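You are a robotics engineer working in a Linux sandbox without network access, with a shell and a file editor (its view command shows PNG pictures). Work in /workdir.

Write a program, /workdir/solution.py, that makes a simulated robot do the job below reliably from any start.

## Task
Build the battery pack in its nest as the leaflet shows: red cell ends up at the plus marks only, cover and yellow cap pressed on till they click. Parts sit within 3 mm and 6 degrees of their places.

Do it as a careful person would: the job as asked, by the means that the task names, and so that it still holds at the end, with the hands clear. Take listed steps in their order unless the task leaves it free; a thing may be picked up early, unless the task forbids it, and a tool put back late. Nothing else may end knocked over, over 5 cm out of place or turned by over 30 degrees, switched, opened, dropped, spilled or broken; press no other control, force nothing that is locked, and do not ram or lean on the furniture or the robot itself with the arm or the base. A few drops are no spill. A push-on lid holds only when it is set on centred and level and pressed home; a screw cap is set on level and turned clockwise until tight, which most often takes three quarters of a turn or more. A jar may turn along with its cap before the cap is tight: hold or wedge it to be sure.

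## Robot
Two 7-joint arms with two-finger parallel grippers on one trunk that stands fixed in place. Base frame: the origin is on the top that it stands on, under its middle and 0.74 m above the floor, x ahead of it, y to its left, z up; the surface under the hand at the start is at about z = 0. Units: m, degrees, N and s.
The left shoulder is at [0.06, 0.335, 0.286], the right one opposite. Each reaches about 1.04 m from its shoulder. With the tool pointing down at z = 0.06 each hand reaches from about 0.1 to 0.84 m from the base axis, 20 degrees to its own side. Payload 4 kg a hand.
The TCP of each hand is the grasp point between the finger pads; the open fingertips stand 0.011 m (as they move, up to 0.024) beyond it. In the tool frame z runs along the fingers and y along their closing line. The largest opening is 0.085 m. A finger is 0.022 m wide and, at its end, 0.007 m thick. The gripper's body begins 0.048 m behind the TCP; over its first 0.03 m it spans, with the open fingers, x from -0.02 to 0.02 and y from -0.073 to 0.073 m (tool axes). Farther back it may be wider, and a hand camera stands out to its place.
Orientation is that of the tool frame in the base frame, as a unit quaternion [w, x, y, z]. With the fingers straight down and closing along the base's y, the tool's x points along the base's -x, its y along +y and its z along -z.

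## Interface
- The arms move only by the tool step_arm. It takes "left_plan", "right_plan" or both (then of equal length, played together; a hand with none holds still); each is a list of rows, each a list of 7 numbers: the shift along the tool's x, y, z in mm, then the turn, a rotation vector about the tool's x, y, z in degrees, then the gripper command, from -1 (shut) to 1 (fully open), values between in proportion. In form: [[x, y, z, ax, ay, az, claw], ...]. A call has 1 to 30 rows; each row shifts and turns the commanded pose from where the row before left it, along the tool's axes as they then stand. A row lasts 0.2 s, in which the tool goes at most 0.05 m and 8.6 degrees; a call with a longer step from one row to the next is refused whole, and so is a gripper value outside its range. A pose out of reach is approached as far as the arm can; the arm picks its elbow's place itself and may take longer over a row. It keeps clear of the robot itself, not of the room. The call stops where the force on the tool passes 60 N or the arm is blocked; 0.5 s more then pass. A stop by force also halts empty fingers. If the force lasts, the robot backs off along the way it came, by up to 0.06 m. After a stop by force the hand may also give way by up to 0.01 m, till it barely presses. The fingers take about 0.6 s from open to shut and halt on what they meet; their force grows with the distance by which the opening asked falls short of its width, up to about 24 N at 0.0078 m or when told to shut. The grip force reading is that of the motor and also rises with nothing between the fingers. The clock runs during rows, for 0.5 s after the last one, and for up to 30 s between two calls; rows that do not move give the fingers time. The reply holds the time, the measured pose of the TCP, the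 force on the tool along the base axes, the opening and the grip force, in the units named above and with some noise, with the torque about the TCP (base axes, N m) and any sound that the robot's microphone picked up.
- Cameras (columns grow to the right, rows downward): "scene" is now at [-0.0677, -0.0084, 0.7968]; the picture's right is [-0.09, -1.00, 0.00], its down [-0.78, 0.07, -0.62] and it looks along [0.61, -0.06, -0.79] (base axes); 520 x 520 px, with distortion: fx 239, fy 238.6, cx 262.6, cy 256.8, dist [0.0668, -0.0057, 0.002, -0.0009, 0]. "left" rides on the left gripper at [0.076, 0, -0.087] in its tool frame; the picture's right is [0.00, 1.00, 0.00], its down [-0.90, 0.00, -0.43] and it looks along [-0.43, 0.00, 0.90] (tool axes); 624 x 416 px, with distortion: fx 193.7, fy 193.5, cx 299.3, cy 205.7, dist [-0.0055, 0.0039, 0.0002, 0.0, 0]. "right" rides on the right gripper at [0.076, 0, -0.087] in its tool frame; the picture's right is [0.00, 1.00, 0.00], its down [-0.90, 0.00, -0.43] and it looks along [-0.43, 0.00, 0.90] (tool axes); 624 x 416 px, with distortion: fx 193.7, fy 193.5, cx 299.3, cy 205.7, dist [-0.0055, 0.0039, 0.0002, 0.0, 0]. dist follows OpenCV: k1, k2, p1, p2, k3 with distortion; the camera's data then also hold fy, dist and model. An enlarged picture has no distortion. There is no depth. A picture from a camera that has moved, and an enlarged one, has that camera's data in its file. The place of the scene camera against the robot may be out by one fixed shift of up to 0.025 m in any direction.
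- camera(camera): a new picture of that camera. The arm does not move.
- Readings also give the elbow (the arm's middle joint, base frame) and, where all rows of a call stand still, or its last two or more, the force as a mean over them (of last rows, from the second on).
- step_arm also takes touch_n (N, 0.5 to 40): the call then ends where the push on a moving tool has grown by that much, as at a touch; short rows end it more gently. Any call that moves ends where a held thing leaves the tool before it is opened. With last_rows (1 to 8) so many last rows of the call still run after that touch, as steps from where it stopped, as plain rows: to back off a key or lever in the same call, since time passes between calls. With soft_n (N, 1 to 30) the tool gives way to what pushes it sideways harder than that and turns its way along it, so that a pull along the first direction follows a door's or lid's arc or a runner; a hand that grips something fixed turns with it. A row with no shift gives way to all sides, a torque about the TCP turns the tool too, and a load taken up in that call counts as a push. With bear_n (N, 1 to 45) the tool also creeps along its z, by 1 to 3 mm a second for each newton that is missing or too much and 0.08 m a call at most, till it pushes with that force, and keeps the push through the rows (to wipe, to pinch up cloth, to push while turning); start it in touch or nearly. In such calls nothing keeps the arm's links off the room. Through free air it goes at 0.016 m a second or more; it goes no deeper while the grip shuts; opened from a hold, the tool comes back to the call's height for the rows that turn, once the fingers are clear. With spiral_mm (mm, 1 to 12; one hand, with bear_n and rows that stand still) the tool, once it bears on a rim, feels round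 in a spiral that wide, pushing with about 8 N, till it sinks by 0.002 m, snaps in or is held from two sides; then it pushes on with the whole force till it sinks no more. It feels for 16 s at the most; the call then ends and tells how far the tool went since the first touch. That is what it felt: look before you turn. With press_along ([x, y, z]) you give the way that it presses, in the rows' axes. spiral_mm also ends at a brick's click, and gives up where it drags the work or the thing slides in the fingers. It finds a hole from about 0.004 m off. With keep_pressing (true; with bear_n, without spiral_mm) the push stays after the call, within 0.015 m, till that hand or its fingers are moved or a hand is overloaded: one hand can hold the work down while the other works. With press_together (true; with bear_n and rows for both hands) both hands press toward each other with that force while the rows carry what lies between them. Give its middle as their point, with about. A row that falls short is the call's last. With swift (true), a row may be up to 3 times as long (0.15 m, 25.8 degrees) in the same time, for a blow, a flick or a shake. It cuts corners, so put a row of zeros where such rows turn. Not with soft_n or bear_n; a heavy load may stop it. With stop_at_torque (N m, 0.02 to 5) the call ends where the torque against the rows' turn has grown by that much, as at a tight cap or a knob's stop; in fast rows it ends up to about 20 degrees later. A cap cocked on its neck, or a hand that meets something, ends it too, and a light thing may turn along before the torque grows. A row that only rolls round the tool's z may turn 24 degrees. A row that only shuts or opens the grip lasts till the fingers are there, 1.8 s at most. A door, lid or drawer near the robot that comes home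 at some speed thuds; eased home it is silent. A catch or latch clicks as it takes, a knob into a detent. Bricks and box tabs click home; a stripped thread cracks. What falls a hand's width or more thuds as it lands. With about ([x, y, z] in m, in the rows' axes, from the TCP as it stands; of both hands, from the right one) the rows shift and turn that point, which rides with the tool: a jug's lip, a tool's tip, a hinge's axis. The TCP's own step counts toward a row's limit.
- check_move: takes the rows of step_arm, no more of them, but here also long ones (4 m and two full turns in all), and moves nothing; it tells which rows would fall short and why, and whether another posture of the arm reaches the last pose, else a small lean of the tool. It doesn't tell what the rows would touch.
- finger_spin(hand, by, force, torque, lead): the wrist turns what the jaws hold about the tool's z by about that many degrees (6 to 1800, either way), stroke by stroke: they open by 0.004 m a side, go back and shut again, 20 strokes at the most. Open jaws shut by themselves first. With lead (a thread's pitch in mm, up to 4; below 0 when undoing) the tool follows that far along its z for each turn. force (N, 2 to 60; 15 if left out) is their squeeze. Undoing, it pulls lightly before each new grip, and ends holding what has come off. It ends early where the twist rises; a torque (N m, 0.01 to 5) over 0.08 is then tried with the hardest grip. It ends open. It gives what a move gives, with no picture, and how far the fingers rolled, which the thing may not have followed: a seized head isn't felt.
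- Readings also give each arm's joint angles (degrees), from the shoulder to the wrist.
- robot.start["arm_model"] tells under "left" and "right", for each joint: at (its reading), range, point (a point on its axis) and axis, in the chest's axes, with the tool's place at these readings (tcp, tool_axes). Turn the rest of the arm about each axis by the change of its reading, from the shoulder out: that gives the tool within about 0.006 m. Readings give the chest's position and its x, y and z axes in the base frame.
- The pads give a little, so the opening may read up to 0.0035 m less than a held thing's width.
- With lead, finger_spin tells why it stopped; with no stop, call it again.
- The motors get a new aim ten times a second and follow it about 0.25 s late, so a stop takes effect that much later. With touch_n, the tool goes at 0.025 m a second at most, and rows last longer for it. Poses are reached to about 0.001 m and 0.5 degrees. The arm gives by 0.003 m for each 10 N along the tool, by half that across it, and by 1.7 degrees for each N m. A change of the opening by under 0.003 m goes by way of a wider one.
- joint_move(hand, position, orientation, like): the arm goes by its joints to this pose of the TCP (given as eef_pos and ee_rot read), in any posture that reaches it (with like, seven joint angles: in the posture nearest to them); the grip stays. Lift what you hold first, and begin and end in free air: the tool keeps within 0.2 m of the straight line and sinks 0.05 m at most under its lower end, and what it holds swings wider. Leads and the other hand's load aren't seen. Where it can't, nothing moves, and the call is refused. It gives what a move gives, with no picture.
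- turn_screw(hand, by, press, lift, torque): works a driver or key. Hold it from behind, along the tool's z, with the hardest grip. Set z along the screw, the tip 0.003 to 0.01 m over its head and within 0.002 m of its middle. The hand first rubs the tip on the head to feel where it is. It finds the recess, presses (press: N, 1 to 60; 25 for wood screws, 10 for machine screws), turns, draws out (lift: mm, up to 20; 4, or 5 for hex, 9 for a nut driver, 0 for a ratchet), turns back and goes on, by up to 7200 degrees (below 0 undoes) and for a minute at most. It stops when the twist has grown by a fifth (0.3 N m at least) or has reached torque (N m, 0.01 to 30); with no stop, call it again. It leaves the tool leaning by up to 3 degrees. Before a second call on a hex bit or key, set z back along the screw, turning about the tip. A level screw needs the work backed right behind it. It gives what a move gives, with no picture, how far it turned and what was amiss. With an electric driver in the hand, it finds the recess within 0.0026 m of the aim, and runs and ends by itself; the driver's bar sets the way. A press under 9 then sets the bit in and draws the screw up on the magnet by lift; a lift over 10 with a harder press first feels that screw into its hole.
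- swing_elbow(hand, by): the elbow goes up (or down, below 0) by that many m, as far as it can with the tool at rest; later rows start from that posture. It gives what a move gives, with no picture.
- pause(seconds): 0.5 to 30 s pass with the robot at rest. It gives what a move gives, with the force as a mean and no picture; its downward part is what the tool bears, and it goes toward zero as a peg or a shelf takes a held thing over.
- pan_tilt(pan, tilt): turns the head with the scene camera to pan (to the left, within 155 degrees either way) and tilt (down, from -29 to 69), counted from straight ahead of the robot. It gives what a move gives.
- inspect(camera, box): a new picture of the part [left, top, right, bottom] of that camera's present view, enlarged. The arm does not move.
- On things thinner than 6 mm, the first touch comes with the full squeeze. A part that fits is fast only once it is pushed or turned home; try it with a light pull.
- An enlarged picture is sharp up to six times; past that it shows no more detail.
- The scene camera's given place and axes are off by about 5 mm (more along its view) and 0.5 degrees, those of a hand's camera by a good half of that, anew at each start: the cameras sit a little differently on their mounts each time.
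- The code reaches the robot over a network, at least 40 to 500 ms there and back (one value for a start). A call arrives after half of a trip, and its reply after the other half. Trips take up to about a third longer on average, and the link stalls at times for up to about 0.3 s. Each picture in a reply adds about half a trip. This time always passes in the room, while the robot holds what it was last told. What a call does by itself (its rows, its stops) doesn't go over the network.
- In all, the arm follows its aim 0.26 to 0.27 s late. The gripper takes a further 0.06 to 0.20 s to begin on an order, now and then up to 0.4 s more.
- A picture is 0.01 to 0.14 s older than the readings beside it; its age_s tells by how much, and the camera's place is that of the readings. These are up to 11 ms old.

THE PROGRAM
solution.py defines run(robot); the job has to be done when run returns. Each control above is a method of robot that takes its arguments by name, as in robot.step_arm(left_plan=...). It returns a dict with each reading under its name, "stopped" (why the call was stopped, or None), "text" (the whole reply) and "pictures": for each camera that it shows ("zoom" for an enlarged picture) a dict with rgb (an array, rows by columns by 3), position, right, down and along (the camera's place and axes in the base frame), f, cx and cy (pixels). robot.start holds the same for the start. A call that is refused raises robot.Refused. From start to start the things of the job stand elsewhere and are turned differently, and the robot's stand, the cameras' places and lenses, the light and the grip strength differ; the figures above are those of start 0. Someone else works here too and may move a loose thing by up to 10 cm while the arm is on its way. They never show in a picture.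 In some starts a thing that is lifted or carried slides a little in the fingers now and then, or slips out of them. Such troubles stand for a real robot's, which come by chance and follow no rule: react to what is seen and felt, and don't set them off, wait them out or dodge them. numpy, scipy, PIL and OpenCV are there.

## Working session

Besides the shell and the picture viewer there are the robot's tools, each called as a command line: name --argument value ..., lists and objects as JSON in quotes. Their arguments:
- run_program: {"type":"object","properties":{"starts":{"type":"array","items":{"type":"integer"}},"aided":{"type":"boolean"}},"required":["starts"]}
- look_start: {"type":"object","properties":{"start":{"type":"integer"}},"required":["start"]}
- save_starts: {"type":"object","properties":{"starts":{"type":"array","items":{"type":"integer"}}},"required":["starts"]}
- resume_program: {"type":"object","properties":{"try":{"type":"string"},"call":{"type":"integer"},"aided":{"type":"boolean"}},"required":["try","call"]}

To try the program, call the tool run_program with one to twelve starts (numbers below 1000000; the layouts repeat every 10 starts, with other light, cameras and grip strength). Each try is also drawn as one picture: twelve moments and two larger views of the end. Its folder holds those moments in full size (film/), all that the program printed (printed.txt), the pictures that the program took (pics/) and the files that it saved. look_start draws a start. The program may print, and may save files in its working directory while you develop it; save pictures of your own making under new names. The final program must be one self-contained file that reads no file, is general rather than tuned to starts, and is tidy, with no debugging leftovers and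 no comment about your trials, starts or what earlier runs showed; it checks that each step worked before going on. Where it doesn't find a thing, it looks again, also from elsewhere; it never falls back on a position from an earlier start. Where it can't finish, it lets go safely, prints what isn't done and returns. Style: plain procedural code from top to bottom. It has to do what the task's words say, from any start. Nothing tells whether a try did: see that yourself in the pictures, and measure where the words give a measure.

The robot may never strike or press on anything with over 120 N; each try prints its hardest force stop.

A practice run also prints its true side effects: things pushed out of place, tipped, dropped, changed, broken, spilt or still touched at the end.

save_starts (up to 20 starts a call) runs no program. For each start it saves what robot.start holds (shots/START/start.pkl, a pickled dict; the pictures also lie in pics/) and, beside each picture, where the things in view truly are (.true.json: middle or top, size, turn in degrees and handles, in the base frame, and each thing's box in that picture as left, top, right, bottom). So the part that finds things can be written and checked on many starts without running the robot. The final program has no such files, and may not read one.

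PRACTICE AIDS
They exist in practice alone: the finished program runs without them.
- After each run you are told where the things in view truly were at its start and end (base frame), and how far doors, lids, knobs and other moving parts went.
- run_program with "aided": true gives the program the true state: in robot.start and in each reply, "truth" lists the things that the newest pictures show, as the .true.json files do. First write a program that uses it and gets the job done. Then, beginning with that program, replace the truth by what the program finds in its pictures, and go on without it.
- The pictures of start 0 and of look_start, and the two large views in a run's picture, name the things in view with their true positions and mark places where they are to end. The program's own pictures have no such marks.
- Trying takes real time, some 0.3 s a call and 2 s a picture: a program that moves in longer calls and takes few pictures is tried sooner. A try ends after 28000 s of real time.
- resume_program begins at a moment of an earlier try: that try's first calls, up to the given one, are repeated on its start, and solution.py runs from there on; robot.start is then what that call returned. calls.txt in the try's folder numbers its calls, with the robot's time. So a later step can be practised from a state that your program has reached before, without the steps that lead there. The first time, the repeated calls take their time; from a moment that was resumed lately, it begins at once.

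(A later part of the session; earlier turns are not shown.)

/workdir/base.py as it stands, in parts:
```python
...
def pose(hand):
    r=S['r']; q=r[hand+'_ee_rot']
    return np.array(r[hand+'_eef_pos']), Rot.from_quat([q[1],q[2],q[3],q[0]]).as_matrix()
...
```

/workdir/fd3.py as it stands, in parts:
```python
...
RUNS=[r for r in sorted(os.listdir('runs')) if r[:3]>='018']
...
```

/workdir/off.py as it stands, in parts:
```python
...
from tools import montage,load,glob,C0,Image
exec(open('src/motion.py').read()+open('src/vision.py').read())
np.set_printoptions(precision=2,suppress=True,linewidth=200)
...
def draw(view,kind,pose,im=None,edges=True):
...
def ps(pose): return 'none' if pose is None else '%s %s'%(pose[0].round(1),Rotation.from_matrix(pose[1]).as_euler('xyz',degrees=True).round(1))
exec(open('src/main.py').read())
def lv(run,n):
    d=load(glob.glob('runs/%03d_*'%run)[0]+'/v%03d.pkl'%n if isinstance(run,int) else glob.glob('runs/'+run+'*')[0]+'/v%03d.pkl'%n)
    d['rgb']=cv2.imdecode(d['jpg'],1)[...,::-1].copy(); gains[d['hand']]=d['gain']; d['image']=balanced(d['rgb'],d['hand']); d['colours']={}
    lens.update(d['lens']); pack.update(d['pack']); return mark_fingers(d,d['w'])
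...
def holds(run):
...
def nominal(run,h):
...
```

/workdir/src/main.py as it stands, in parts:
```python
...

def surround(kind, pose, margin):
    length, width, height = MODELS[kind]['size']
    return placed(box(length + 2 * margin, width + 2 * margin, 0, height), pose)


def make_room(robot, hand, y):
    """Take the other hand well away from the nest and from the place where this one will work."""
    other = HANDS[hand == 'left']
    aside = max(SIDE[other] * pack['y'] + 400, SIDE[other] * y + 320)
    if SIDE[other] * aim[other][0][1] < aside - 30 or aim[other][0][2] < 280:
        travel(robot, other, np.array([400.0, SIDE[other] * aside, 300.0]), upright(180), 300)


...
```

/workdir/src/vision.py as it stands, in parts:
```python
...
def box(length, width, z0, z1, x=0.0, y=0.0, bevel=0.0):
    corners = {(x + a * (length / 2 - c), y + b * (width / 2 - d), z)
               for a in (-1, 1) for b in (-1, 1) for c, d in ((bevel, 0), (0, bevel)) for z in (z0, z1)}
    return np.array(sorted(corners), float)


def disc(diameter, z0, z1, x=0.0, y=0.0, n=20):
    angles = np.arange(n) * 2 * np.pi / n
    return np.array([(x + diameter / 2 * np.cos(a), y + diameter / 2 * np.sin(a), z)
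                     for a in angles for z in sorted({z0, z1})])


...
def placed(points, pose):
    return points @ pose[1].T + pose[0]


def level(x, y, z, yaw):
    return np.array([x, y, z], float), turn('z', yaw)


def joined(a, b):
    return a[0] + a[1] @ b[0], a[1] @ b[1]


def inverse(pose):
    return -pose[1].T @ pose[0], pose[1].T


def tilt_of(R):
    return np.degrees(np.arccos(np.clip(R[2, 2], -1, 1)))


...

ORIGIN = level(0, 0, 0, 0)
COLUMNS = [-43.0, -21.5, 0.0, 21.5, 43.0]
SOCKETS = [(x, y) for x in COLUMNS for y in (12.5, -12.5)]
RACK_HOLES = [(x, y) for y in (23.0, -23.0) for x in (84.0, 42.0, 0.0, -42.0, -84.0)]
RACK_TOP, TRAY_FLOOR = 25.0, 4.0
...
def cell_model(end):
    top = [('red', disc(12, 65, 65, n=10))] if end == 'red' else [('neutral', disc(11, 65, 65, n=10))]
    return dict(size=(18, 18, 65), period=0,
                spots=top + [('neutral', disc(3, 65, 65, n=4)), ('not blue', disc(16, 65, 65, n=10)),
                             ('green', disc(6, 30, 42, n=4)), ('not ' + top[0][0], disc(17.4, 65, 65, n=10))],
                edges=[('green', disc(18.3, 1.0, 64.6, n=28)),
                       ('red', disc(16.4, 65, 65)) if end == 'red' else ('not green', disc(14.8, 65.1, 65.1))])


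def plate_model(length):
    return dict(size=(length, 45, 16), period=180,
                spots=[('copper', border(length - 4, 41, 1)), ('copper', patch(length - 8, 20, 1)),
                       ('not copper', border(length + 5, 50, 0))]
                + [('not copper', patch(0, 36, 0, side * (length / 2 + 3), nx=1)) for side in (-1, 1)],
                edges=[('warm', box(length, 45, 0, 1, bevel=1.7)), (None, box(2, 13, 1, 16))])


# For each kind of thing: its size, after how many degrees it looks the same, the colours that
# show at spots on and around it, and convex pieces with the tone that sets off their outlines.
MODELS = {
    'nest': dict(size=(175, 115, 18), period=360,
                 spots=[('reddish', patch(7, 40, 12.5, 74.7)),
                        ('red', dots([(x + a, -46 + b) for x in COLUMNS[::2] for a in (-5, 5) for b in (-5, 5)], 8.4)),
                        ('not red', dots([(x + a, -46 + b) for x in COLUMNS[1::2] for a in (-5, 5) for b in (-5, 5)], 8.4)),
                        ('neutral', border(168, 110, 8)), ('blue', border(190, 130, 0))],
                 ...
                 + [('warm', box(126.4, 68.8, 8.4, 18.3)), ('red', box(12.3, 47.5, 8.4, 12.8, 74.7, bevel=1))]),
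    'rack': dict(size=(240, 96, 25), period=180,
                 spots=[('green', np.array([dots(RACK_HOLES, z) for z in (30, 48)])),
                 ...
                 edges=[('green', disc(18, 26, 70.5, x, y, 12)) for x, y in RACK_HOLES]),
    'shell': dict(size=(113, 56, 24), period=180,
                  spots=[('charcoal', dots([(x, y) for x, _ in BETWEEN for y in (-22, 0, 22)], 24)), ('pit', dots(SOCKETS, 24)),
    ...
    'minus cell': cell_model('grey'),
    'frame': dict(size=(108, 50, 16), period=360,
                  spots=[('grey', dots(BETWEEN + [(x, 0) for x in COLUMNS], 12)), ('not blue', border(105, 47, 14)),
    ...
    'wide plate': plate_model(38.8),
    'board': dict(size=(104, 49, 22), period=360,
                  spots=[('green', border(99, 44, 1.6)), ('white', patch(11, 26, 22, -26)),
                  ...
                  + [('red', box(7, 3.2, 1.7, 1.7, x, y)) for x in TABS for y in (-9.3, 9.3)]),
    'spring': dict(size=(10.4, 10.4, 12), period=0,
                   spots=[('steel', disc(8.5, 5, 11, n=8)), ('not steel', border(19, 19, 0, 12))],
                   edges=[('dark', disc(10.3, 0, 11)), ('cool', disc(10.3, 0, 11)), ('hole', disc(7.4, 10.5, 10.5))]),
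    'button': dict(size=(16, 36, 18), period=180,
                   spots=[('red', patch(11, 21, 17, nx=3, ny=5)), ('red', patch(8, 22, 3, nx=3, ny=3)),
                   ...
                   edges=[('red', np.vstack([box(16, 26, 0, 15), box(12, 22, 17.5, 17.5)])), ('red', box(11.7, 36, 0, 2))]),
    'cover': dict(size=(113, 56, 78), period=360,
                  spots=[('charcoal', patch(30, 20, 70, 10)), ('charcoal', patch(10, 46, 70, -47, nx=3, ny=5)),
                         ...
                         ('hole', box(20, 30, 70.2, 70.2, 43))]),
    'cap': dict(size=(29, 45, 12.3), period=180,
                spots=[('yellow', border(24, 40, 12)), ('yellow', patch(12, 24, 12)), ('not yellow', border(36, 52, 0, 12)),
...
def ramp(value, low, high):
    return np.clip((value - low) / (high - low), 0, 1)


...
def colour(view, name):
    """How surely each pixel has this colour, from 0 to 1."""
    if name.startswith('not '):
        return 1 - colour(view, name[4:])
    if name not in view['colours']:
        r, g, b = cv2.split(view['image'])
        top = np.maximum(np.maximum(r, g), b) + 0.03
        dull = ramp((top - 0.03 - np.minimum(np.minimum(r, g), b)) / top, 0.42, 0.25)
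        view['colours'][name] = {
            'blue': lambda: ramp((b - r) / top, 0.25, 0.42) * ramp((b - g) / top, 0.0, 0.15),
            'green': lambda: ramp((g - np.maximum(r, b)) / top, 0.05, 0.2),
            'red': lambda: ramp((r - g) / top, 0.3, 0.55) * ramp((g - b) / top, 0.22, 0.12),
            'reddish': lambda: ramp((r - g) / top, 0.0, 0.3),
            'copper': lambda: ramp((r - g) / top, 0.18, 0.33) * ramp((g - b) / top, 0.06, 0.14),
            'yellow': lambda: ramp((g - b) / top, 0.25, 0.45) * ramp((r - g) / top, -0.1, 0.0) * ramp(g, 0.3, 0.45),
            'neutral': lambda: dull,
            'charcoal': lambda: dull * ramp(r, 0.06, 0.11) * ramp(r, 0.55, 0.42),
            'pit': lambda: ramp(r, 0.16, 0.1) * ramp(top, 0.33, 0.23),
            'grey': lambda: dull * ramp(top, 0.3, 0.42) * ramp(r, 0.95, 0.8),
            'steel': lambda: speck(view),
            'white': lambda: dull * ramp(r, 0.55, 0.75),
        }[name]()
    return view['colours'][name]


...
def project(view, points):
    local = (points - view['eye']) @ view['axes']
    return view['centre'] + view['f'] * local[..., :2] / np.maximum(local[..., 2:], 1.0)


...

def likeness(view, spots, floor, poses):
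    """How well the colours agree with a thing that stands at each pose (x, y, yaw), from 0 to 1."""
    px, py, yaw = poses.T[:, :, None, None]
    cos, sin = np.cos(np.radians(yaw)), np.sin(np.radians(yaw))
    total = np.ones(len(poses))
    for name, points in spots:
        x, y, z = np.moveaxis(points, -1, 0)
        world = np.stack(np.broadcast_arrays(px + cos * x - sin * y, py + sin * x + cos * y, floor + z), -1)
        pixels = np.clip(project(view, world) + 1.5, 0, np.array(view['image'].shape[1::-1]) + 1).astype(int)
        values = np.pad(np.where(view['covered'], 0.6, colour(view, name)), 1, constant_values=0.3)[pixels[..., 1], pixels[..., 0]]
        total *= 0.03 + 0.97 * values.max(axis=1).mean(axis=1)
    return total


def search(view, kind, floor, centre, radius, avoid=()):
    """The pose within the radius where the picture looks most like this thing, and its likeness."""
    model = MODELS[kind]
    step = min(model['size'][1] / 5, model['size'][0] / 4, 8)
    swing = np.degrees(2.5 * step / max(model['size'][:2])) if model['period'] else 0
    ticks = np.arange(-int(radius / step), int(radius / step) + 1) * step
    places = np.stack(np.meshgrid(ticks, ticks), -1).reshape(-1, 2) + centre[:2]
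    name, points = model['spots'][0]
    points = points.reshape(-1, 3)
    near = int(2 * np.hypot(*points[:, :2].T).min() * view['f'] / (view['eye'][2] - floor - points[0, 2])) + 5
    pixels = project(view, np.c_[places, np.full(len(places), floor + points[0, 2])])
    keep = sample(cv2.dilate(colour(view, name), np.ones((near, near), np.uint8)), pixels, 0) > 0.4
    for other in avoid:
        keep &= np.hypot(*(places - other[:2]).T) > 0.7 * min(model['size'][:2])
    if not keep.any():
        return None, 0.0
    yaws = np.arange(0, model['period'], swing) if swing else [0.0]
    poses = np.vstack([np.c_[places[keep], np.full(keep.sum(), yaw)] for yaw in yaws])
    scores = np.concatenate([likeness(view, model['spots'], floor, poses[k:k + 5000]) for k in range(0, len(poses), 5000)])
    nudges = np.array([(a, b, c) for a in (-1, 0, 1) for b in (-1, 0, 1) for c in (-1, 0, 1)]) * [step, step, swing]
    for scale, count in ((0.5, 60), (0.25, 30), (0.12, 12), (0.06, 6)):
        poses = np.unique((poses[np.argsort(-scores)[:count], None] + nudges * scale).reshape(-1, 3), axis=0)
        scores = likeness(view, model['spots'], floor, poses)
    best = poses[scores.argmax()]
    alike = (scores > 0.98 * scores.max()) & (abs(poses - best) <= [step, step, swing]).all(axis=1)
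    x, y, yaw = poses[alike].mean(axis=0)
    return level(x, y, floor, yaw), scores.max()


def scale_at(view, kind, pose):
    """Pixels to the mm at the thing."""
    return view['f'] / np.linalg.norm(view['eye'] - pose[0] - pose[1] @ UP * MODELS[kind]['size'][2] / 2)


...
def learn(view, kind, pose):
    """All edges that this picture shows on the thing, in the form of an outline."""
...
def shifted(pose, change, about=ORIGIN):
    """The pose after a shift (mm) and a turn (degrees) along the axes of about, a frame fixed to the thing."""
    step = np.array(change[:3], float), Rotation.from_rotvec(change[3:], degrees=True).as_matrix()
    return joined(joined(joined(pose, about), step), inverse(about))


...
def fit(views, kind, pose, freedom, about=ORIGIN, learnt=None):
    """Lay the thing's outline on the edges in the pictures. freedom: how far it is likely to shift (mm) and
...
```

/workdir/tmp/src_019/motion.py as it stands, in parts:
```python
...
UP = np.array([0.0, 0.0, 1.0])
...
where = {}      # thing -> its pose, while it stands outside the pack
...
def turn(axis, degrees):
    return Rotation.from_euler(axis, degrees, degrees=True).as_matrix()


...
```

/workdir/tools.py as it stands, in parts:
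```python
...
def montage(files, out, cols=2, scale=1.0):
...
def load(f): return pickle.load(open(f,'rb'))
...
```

View /workdir/tmp/m.png

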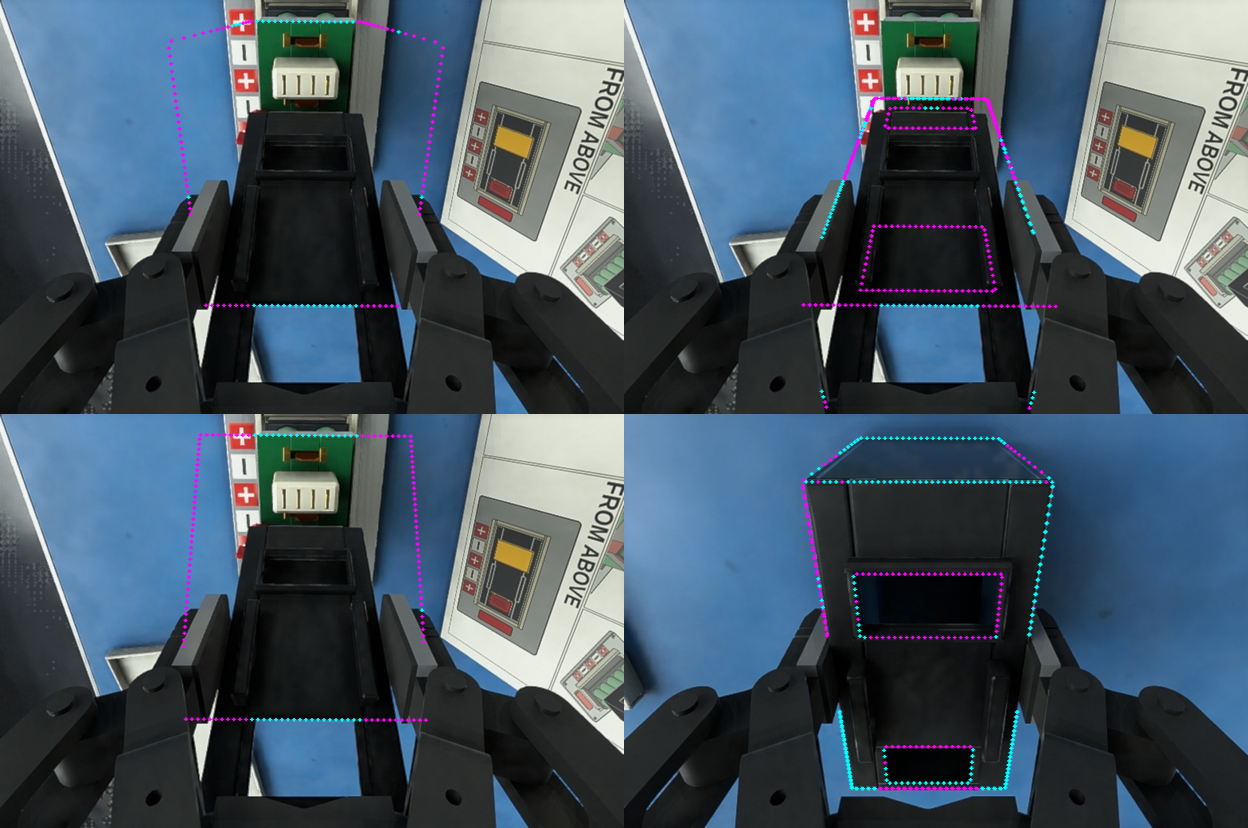

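```bash
cd /workdir && python - <<'E'
import json,glob
for s in range(10):
    T={}
    for f in glob.glob('shots/%d/pics/*.true.json'%s):
        d=json.load(open(f)); d=d['things'] if isinstance(d,dict) else d
        for q in d: T.setdefault(q['name'],q)
    print(s,[(k[:8],[round(1000*c) for c in q.get('centre',q.get('top'))],q.get('yaw'),[round(1000*c) for c in q['size']] if s==0 else '') for k,q in T.items() if not any(w in k for w in ('cell','plate','spring','key')) or 'frame' in k])
E
cat > tmp/q.py <<'E'
exec(open('off.py').read())
ims=[lv(r,n)['rgb'] for r in ('019_start25','019_start28','019_start32') for n in (2,1,3,4)]
montage(ims,'tmp/m.png',4,0.65)
E
python tmp/q.py
```

```text
0 [('pack she', [387, -227, 12], 84.0, [113, 56, 24]), ('cell fra', [355, -433, 8], 55.0, [108, 50, 16]), ('protecti', [400, 163, 11], 76.0, [104, 49, 22])]
1 [('pack she', [389, -217, 12], 107.0, ''), ('cell fra', [285, -274, 8], 93.0, ''), ('protecti', [404, 148, 11], 65.0, '')]
2 [('pack she', [382, -235, 12], 107.0, ''), ('cell fra', [336, -385, 8], 101.0, ''), ('protecti', [362, 177, 11], 90.0, '')]
3 [('pack she', [350, -228, 12], 101.0, ''), ('cell fra', [327, -415, 8], 122.0, ''), ('protecti', [370, 169, 11], 79.0, '')]
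4 [('pack she', [386, -237, 12], 83.0, ''), ('cell fra', [252, -367, 8], 93.0, ''), ('protecti', [408, 138, 11], 86.0, '')]
5 [('pack she', [375, -123, 12], 98.0, ''), ('cell fra', [326, -311, 8], 77.0, ''), ('protecti', [367, 227, 11], 77.0, '')]
6 [('pack she', [380, -96, 12], 90.0, ''), ('cell fra', [367, -310, 8], 90.0, ''), ('protecti', [365, 255, 11], 93.0, '')]
7 [('pack she', [348, -64, 12], 114.0, ''), ('cell fra', [289, -313, 8], 79.0, ''), ('protecti', [328, 158, 11], 97.0, '')]
8 [('pack she', [384, -244, 12], 74.0, ''), ('cell fra', [275, -351, 8], 72.0, ''), ('protecti', [365, 99, 11], 83.0, '')]
9 [('pack she', [328, -332, 12], 105.0, ''), ('cell fra', [336, -500, 8], 59.0, ''), ('protecti', [374, 59, 11], 76.0, '')]
```

View /workdir/tmp/m.png

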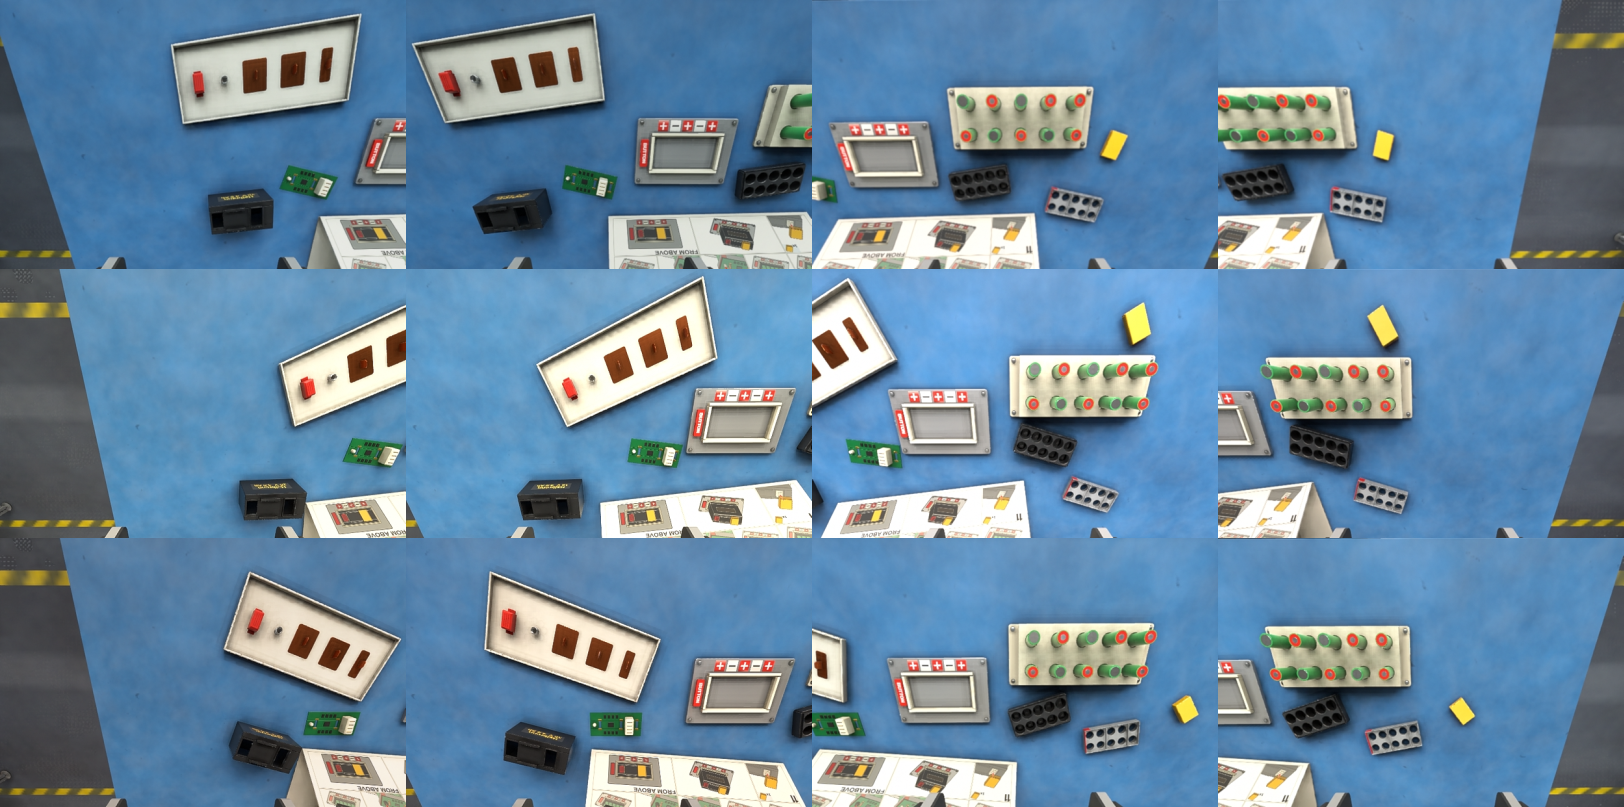

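```bash
cd /workdir && cat > tmp/q.py <<'E'
exec(open('off.py').read())
from PIL import Image
a=np.array(Image.open(glob.glob('shots/0/pics/*scene.png')[0]).convert('RGB'))
b=np.array(Image.open(glob.glob('shots/0/pics/*left.png')[0]).convert('RGB'))
c=np.array(Image.open(glob.glob('shots/0/pics/*right.png')[0]).convert('RGB'))
montage([a,b,c],'tmp/m.png',3,1)
import json
for k in ('scene','left','right'): print(json.load(open(glob.glob('shots/0/pics/*%s.json'%k)[0])))
E
python tmp/q.py
```

```text
{'position': [-0.0677, -0.0084, 0.7968], 'right': [-0.0904, -0.9959, 0.0], 'down': [-0.7845, 0.0712, -0.616], 'along': [0.6134, -0.0557, -0.7878], 'f': 239.0, 'cx': 262.6, 'cy': 256.8, 'fy': 238.6, 'dist': [0.0668, -0.0057, 0.002, -0.0009, 0], 'model': 'radial', 'age_s': 0.107}
{'position': [0.3626, 0.134, 0.3852], 'right': [-0.0001, 1.0, -0.0015], 'down': [0.9029, 0.0007, 0.4299], 'along': [0.4299, -0.0012, -0.9029], 'f': 193.7, 'cx': 299.3, 'cy': 205.7, 'fy': 193.5, 'dist': [-0.0055, 0.0039, 0.0002, 0.0, 0], 'model': 'radial', 'age_s': 0.081}
{'position': [0.4676, -0.3848, 0.3329], 'right': [-0.0005, 1.0, -0.0012], 'down': [0.9022, 0.001, 0.4313], 'along': [0.4313, -0.0009, -0.9022], 'f': 193.7, 'cx': 299.3, 'cy': 205.7, 'fy': 193.5, 'dist': [-0.0055, 0.0039, 0.0002, 0.0, 0], 'model': 'radial', 'age_s': 0.108}
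```

View /workdir/tmp/m.png

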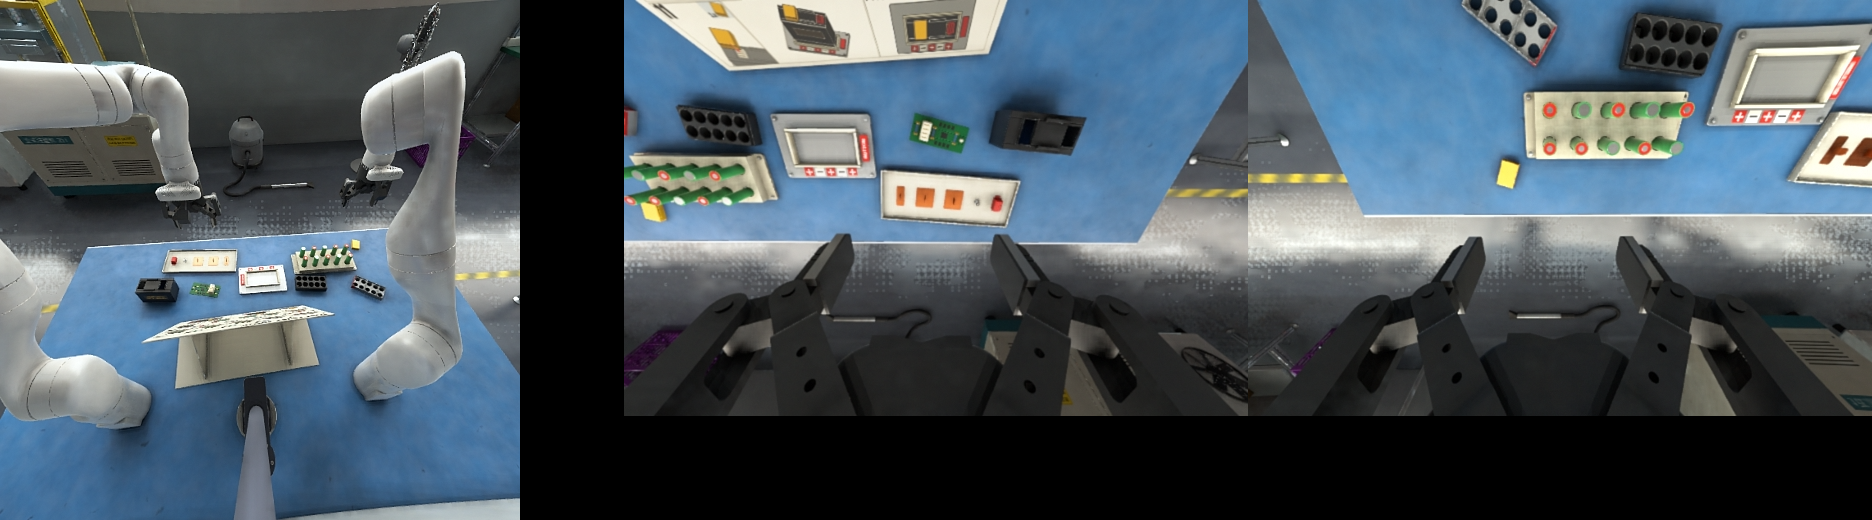

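```bash
cd /workdir && cat > tmp/q.py <<'E'
import numpy as np,json,glob,cv2
def ray(k,uv):
    d=json.load(open(glob.glob('shots/0/pics/*%s.json'%k)[0]))
    K=np.array([[d['f'],0,d['cx']],[0,d['fy'],d['cy']],[0,0,1]]); p=cv2.undistortPoints(np.array([[uv]],float),K,np.array(d['dist']))[0,0]
    return np.array(d['position'])*1000, p[0]*np.array(d['right'])+p[1]*np.array(d['down'])+d['along']
def at(k,uv,z):
    e,r=ray(k,uv); return e+r*(z-e[2])/r[2]
for uv in ((176,387),(318,364)): print(at('scene',uv,0))
for uv in ((731-624,71),(992-624,53)): print(at('left',uv,0))
for z in (200,230,260,290):
    a,b=at('scene',(143,342),z),at('scene',(333,314),z); print(z,a,b,np.linalg.norm(a-b))
E
python tmp/q.py
```

```text
[ 96.60990103 229.34632616   0.        ]
[ 117.87061212 -197.46107796    0.        ]
[ 298.84117726 -184.99277922    0.        ]
[274.50317128 243.56979362   0.        ]
200 [161.55956831 262.46521338 200.        ] [ 188.5521521  -218.94406694  200.        ] 482.1654226074027
230 [150.0351262  248.84933469 230.        ] [ 175.67084418 -208.36041746  230.        ] 457.92788460770083
260 [138.5106841 235.233456  260.       ] [ 162.78953627 -197.77676799  260.        ] 433.6903466079989
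290 [126.98624199 221.61757731 290.        ] [ 149.90822836 -187.19311851  290.        ] 409.45280860829706
```

```bash
cd /workdir && python - <<'E'
import re
s=open('src/vision.py').read()
s=s.replace("""edges=[('dark', disc(10.3, 0, 11)), ('cool', disc(10.3, 0, 11)), ('hole', disc(7.4, 10.5, 10.5))]),""","""edges=[('steel', disc(11.1, 0.9, 10.8))]),""")
open('src/vision.py','w').write(s)
E
cat > tmp/q.py <<'E'
exec(open('fd3.py').read())
ims=[]
for run in RUNS:
  for h in holds(run):
    kind=h['kind']
    if 'plate' not in kind or not h['views']: continue
    a,held=nominal(run,h); b=lv(run,h['views'][0]); P=joined(b['tool'],held)
    def z(v,P,L=None,fr=(0.02,0.3,3,0,0,0)):
        f,s=fit([v],kind,P,fr,learnt=L); return '%5.1f %.2f'%((f[0]-P[0])[2],s)
    A=joined(a['tool'],held)
    f,s=fit([b],kind,P,(3,3,3,0,0,0)); 
    print(run,kind[:4],h['views'][0],'hold',z(b,P),'xyz',(joined(inverse(b['tool']),f)[0]-held[0]).round(1),*(('ref',z(a,A),'learnt',z(b,P,learn(a,kind,A))) if run<'019' else ()))
    if len(ims)<12 and run in ('018_start20','018_start23'): ims+=[draw(a,kind,A),draw(b,kind,P)]
montage(ims,'tmp/m.png',4,0.65)
E
python tmp/q.py
```

```text
018_start20 narr 65 hold   2.1 0.97 xyz [-0.9 -0.1 -0.6] ref   1.7 1.00 learnt   0.4 0.84
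018_start20 wide 69 hold  -0.2 1.00 xyz [-0.5 -0.1  0.5] ref  -0.2 1.00 learnt   0.1 0.87
018_start20 wide 73 hold   0.4 0.96 xyz [-0.7 -0.2  0.2] ref   0.3 1.00 learnt   0.2 0.85
018_start21 narr 68 hold   1.4 1.00 xyz [-0.5 -0.2 -0.5] ref   1.5 1.00 learnt   0.1 0.86
018_start21 wide 72 hold   0.0 1.00 xyz [-0.3 -0.1  0.1] ref   0.1 1.00 learnt  -0.1 0.84
018_start21 wide 77 hold   0.0 1.00 xyz [-0.6 -0.   0.2] ref  -0.0 1.00 learnt   0.1 0.80
018_start23 narr 71 hold   0.8 1.00 xyz [-0.1  0.2 -0.6] ref   0.3 1.00 learnt   0.4 0.86
018_start23 wide 75 hold   0.2 1.00 xyz [-0.5  0.3  0.4] ref   0.7 0.77 learnt  -0.0 0.85
018_start23 wide 79 hold   0.7 0.77 xyz [-0.7  0.3  0.6] ref   0.9 0.77 learnt  -0.1 0.85
018_start27 narr 64 hold   1.6 1.00 xyz [-0.8  0.2 -0.4] ref   1.5 1.00 learnt   0.6 0.86
018_start27 wide 68 hold   0.6 0.99 xyz [-0.6  0.3  0.3] ref   0.6 0.96 learnt   0.0 0.88
018_start27 wide 72 hold  -0.7 0.98 xyz [0.4 0.3 0.2] ref  -0.6 1.00 learnt   0.1 0.84
019_start13 narr 53 hold   0.8 0.98 xyz [-0.1  0.1 -0.8]
019_start13 wide 56 hold  -0.4 1.00 xyz [-0.4  0.1  0.6]
019_start13 wide 59 hold  -0.1 0.95 xyz [-0.5  0.1  0.3]
019_start22 narr 54 hold   0.8 1.00 xyz [-0.1  0.1 -0.9]
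019_start22 wide 57 hold  -0.4 1.00 xyz [-0.4  0.1  0.5]
019_start22 wide 60 hold   1.1 0.89 xyz [ 1.  -0.2 -2.4]
019_start24 narr 54 hold   0.8 1.00 xyz [-0.2 -0.1 -0.5]
019_start24 wide 57 hold  -0.4 1.00 xyz [-0.6 -0.   0.7]
019_start24 wide 60 hold   0.4 0.99 xyz [ 0.1 -0.2 -0.5]
019_start25 narr 54 hold   1.0 1.00 xyz [-0.1  0.2 -0.9]
019_start25 wide 57 hold   0.2 1.00 xyz [-0.4  0.2  0.1]
019_start25 wide 60 hold   0.1 0.99 xyz [-0.1  0.2  0.2]
019_start29 narr 53 hold   0.0 1.00 xyz [ 0.2 -0.1 -0.6]
019_start29 wide 56 hold  -0.1 1.00 xyz [-0.6 -0.1  0.4]
019_start29 wide 59 hold  -0.2 0.71 xyz [ 1.1 -0.7 -3.2]
019_start29 wide 79 hold   0.1 0.99 xyz [-0.2  0.  -0. ]
019_start30 narr 54 hold   1.1 1.00 xyz [-0.2  0.2 -0.6]
019_start30 wide 57 hold  -4.0 1.00 xyz [-0.3  0.2  4.5]
019_start30 wide 60 hold  -0.2 0.99 xyz [-0.6  0.2  0.9]
019_start32 narr 54 hold   1.3 1.00 xyz [-0.2  0.3 -1.2]
019_start32 wide 57 hold   0.6 0.99 xyz [-0.3  0.3 -0. ]
019_start32 wide 60 hold   1.9 0.96 xyz [ 1.1 -0.2 -3. ]
019_start34 narr 54 hold   0.4 1.00 xyz [-0.3  0.2 -0.1]
019_start34 wide 57 hold   0.1 1.00 xyz [-0.5  0.2  0.3]
019_start34 wide 60 hold   0.5 0.94 xyz [-0.1 -0.  -0.4]
019_start35 narr 54 hold   1.6 0.95 xyz [-0.7  0.2 -0.2]
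019_start35 wide 57 hold   0.4 0.95 xyz [-0.7  0.2  0.3]
019_start35 wide 60 hold  -0.4 0.97 xyz [-0.6  0.2  1. ]
019_start36 narr 56 hold  -0.2 1.00 xyz [-0.   0.2  0.2]
019_start36 wide 59 hold   0.2 1.00 xyz [-0.5  0.2  0.4]
019_start36 wide 62 hold   0.9 0.96 xyz [-0.3  0.1 -0.8]
019_start38 narr 56 hold   1.2 0.97 xyz [-0.3  0.3 -0.7]
019_start38 wide 60 hold   0.8 0.95 xyz [-0.6  0.3  0.3]
019_start38 wide 63 hold   0.4 0.89 xyz [-0.3  0.4  0.3]
```

View /workdir/tmp/m.png

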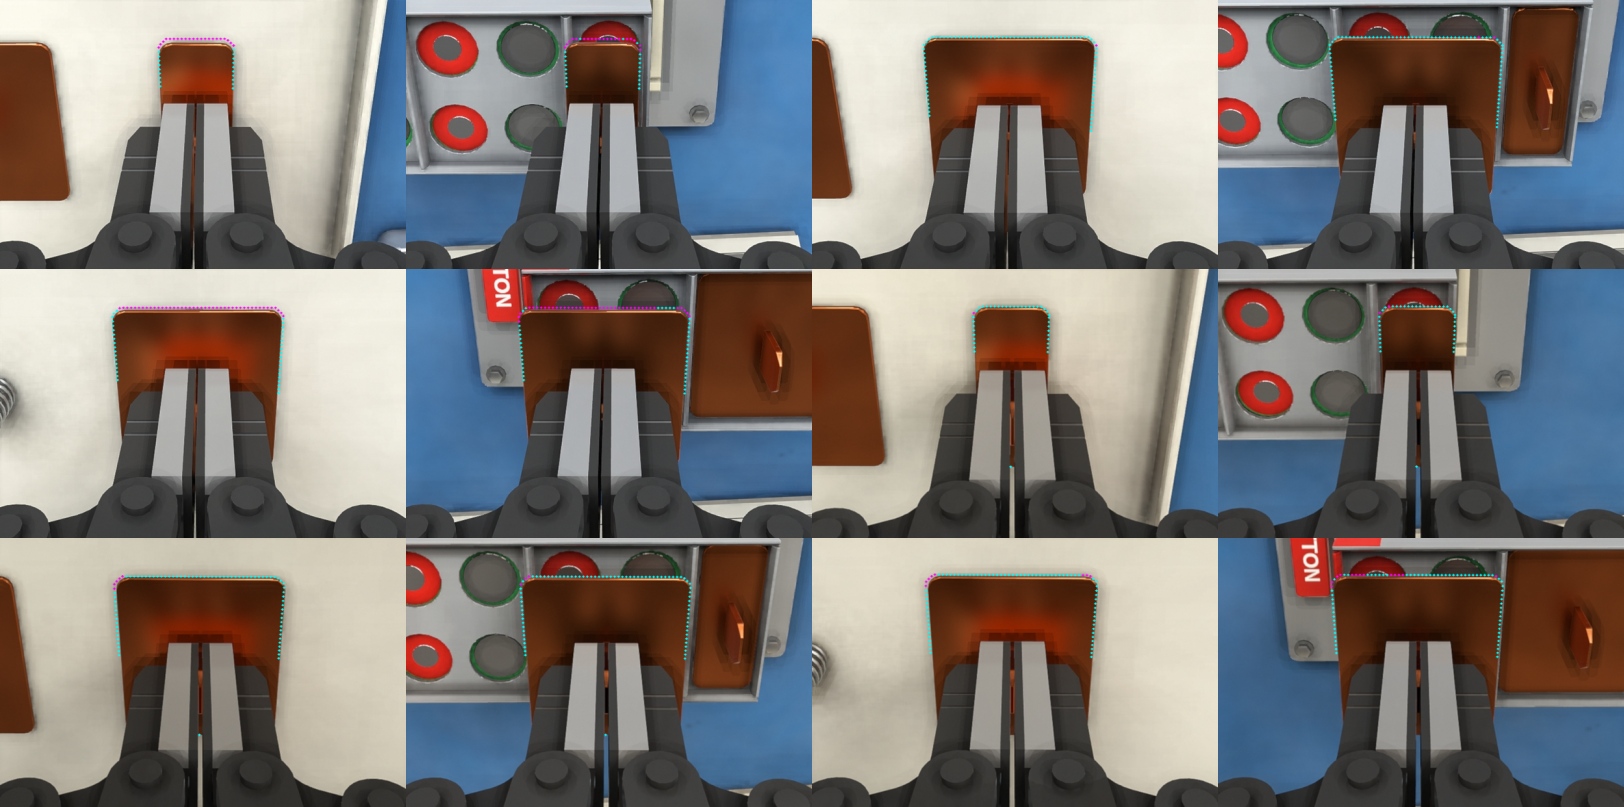

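```bash
cd /workdir && cp -r src tmp/src_019b && python - <<'E'
s=open('src/vision.py').read()
def rep(a,b,n=1):
    global s
    assert s.count(a)>=1,a
    s=s.replace(a,b)
rep("""def tilt_of(R):""","""def pivot(kind, pose):
    \"\"\"A frame fixed to the thing, at its middle and with the axes of the base.\"\"\"
    return UP * MODELS[kind]['size'][2] / 2, pose[1].T


def surround(kind, pose, margin=0):
    length, width, height = MODELS[kind]['size']
    return placed(box(length + 2 * margin, width + 2 * margin, 0, height), pose)


def tilt_of(R):""")
rep("""ORIGIN = level(0, 0, 0, 0)
""","""ORIGIN = level(0, 0, 0, 0)
AXES = np.vstack([np.eye(3), -np.eye(3)])
RESTS = np.array([turn('x', angle) for angle in (0, 90, 180, 270)] + [turn('y', 90), turn('y', 270)])
""")
rep("dict(size=(18, 18, 65), period=0,","dict(size=(18, 18, 65), period=0, colour='green',")
rep("dict(size=(length, 45, 16), period=180,","dict(size=(length, 45, 16), period=180, colour='copper',")
rep("dict(size=(175, 115, 18), period=360,","dict(size=(175, 115, 18), period=360, colour=None,")
rep("dict(size=(240, 96, 25), period=180,","dict(size=(240, 96, 25), period=180, colour=None,")
rep("dict(size=(113, 56, 24), period=180,","dict(size=(113, 56, 24), period=180, colour='sooty',")
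rep("dict(size=(108, 50, 16), period=360,","dict(size=(108, 50, 16), period=360, colour='grey',")
rep("dict(size=(104, 49, 22), period=360,","dict(size=(104, 49, 22), period=360, colour='green',")
rep("dict(size=(10.4, 10.4, 12), period=0,","dict(size=(10.4, 10.4, 12), period=0, colour='steel',")
rep("dict(size=(16, 36, 18), period=180,","dict(size=(16, 36, 18), period=180, colour='red',")
rep("dict(size=(113, 56, 78), period=360,","dict(size=(113, 56, 78), period=360, colour='sooty',")
rep("dict(size=(29, 45, 12.3), period=180,","dict(size=(29, 45, 12.3), period=180, colour='yellow',")
rep("""# For each kind of thing: its size, after how many degrees it looks the same, the colours that
# show at spots on and around it, and convex pieces with the tone that sets off their outlines.""",
"""# For each kind of thing: its size, after how many degrees it looks the same, its main colour, the colours
# that show at spots on and around it, and convex pieces with the tone that sets off their outlines.""")
rep("""            'pit': lambda""","""            'sooty': lambda: ramp(top, 0.56, 0.42) * ramp(b - r, 0.22, 0.14) * ramp(np.maximum(r, g) - b, 0.1, 0.05),
            'pit': lambda""")
a=s.index("def likeness("); b=s.index("def search(")
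s=s[:a]+'''def read_off(image, pixels, outside):
    """The image's values at the nearest pixels."""
    u, v = np.moveaxis(np.clip(pixels + 1.5, 0, np.array(image.shape[::-1]) + 1).astype(int), -1, 0)
    return np.pad(image, 1, constant_values=outside)[v, u]


def likeness(view, spots, places, turns):
    """How well the colours agree with a thing at each of these places and turns, from 0 to 1."""
    total = np.ones(len(places))
    for name, points in spots:
        pixels = project(view, points @ turns.transpose(0, 2, 1)[:, None] + places[:, None, None])
        total *= 0.03 + 0.97 * read_off(np.where(view['covered'], 0.6, colour(view, name)), pixels, 0.3).max(axis=1).mean(axis=1)
    return total


'''+s[b:]
rep("""    model = MODELS[kind]
    step = min(""","""    model = MODELS[kind]

    def rated(poses):
        turns = Rotation.from_rotvec(poses[:, 2:] * UP, degrees=True).as_matrix()
        return likeness(view, model['spots'], poses * [1, 1, 0] + floor * UP, turns)

    step = min(""")
rep("likeness(view, model['spots'], floor, poses[k:k + 5000])","rated(poses[k:k + 5000])")
rep("likeness(view, model['spots'], floor, poses)","rated(poses)")
s+='''

def contrast(view, patches, points, width):
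    """For each set of points: how well their convex outline parts the patches from the rest of the picture."""
    pixels = project(view, points)
    corners = np.take_along_axis(pixels, (pixels @ disc(2, 0, 0, n=16)[:, :2].T).argmax(axis=1)[..., None], axis=1)
    sides = np.roll(corners, -1, axis=1) - corners
    lengths = np.linalg.norm(sides, axis=2) + 1e-6
    outward = (sides[..., ::-1] * [width, -width] / lengths[..., None])[:, :, None]
    at = corners[:, :, None] + sides[:, :, None] * np.array([[0.12], [0.37], [0.63], [0.88]])
    soft = cv2.GaussianBlur(patches, (0, 0), 0.5 * width)
    steps = (read_off(soft, at - outward, 0) - read_off(soft, at + outward, 0.5)).mean(axis=2)
    return (steps * lengths).sum(axis=1) / lengths.sum(axis=1)


def hunt(views, patches, kind, centre, radius):
    """Poses within the radius, on any side and at any height, at which the thing's main piece fills a patch
    of its colour in each picture. Returns them with their scores, the best first."""
    random, view = np.random.default_rng(0), views[0]
    piece = MODELS[kind]['edges'][0][1]
    middle = piece.mean(axis=0)
    v, u = np.nonzero(patches[0] > 0.4)
    if not len(u):
        return []
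    count = 60000
    picks = random.integers(len(u), size=count)
    rays = np.c_[(np.c_[u, v][picks] - view['centre']) / view['f'], np.ones(count)] @ view['axes'].T
    turns = Rotation.from_rotvec(random.uniform(0, 2 * np.pi, (count, 1)) * UP).as_matrix() @ random.choice(RESTS, count)
    heights = (turns[:, 2] @ (middle - piece).T).max(axis=1) + random.uniform(-60, 90, count).clip(0)
    places = view['eye'] + rays * (heights - view['eye'][2])[:, None] / rays[:, 2:]
    near = np.flatnonzero(np.hypot(*(places - centre)[:, :2].T) < radius)[:12000]
    if not len(near):
        return []
    places, turns = places[None, near], turns[None, near]
    lever = np.linalg.norm(piece - middle, axis=1).max()
    scales = [scale_at(view, kind, (centre, np.eye(3))) for view in views]
    for width, keep in zip(np.geomspace(0.15 * lever + 1, 1, 9), (240, 180, 130, 90, 60, 40, 30, 24, 24)):
        points = ((piece - middle) @ turns.swapaxes(-1, -2) + places[:, :, None]).reshape(-1, len(piece), 3)
        scores = np.mean([contrast(view, patch, points, max(width * scale, 1.5))
                          for view, patch, scale in zip(views, patches, scales)], axis=0)
        scores = (scores + 0.02 * points[..., 2].min(axis=1).clip(None, 0)).reshape(places.shape[:2])
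        chains = np.argsort(-scores.max(axis=0))[:keep]
        best = scores.argmax(axis=0)[chains], chains
        found = list(zip(places[best], turns[best], scores[best]))
        nudges = random.normal(0, 0.6 * width, (30, len(chains), 6)) * random.uniform(0, 1.5, (30, 1, 1))
        nudges[0] = 0
        places = places[best] + nudges[..., :3]
        turns = Rotation.from_rotvec(nudges[..., 3:].reshape(-1, 3) * 1.5 / lever).as_matrix().reshape(30, -1, 3, 3) @ turns[best]
    return [((place - R @ middle, R), score) for place, R, score in found]


def flips(kind, pose):
    """The poses in which the thing's main piece fills the same room as in this one."""
    about = MODELS[kind]['edges'][0][1].mean(axis=0), np.eye(3)
    return [pose] + [shifted(pose, 180 * change, about) for change in np.eye(6)[3:6 if MODELS[kind]['period'] == 360 else 4]]


def top_likeness(views, kind, pose):
    """How well the colours on the thing's top agree in the pictures that show it; neutral if none does."""
    spots = [(name, points) for name, points in MODELS[kind]['spots'] if not name.startswith(('not', 'blue'))]
    top = placed(UP * MODELS[kind]['size'][2], pose)
    facing = np.array([(view['eye'] - top) @ pose[1][:, 2] / np.linalg.norm(view['eye'] - top) for view in views]).clip(0)
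    scores = [likeness(view, spots, pose[0][None], pose[1][None])[0] for view in views]
    return (facing @ scores + 0.02 * 0.15) / (facing.sum() + 0.02)
'''
open('src/vision.py','w').write(s)
m=open('src/main.py').read()
a=m.index("def surround("); b=m.index("def make_room(")
m=m[:a]+m[b:]
open('src/main.py','w').write(m)
E
cat > tmp/q.py <<'E'
exec(open('off.py').read())
ims=[]
for r,n in (('019_start25',2),('019_start28',3),('019_start22',1),('018_start21',3)):
    v=lv(r,n); ims+=[v['rgb']]+[(colour(v,c)*255).astype(np.uint8) for c in ('sooty','grey','white')]
montage(ims,'tmp/m.png',4,0.65)
E
python tmp/q.py
```

```text
(no output)
```

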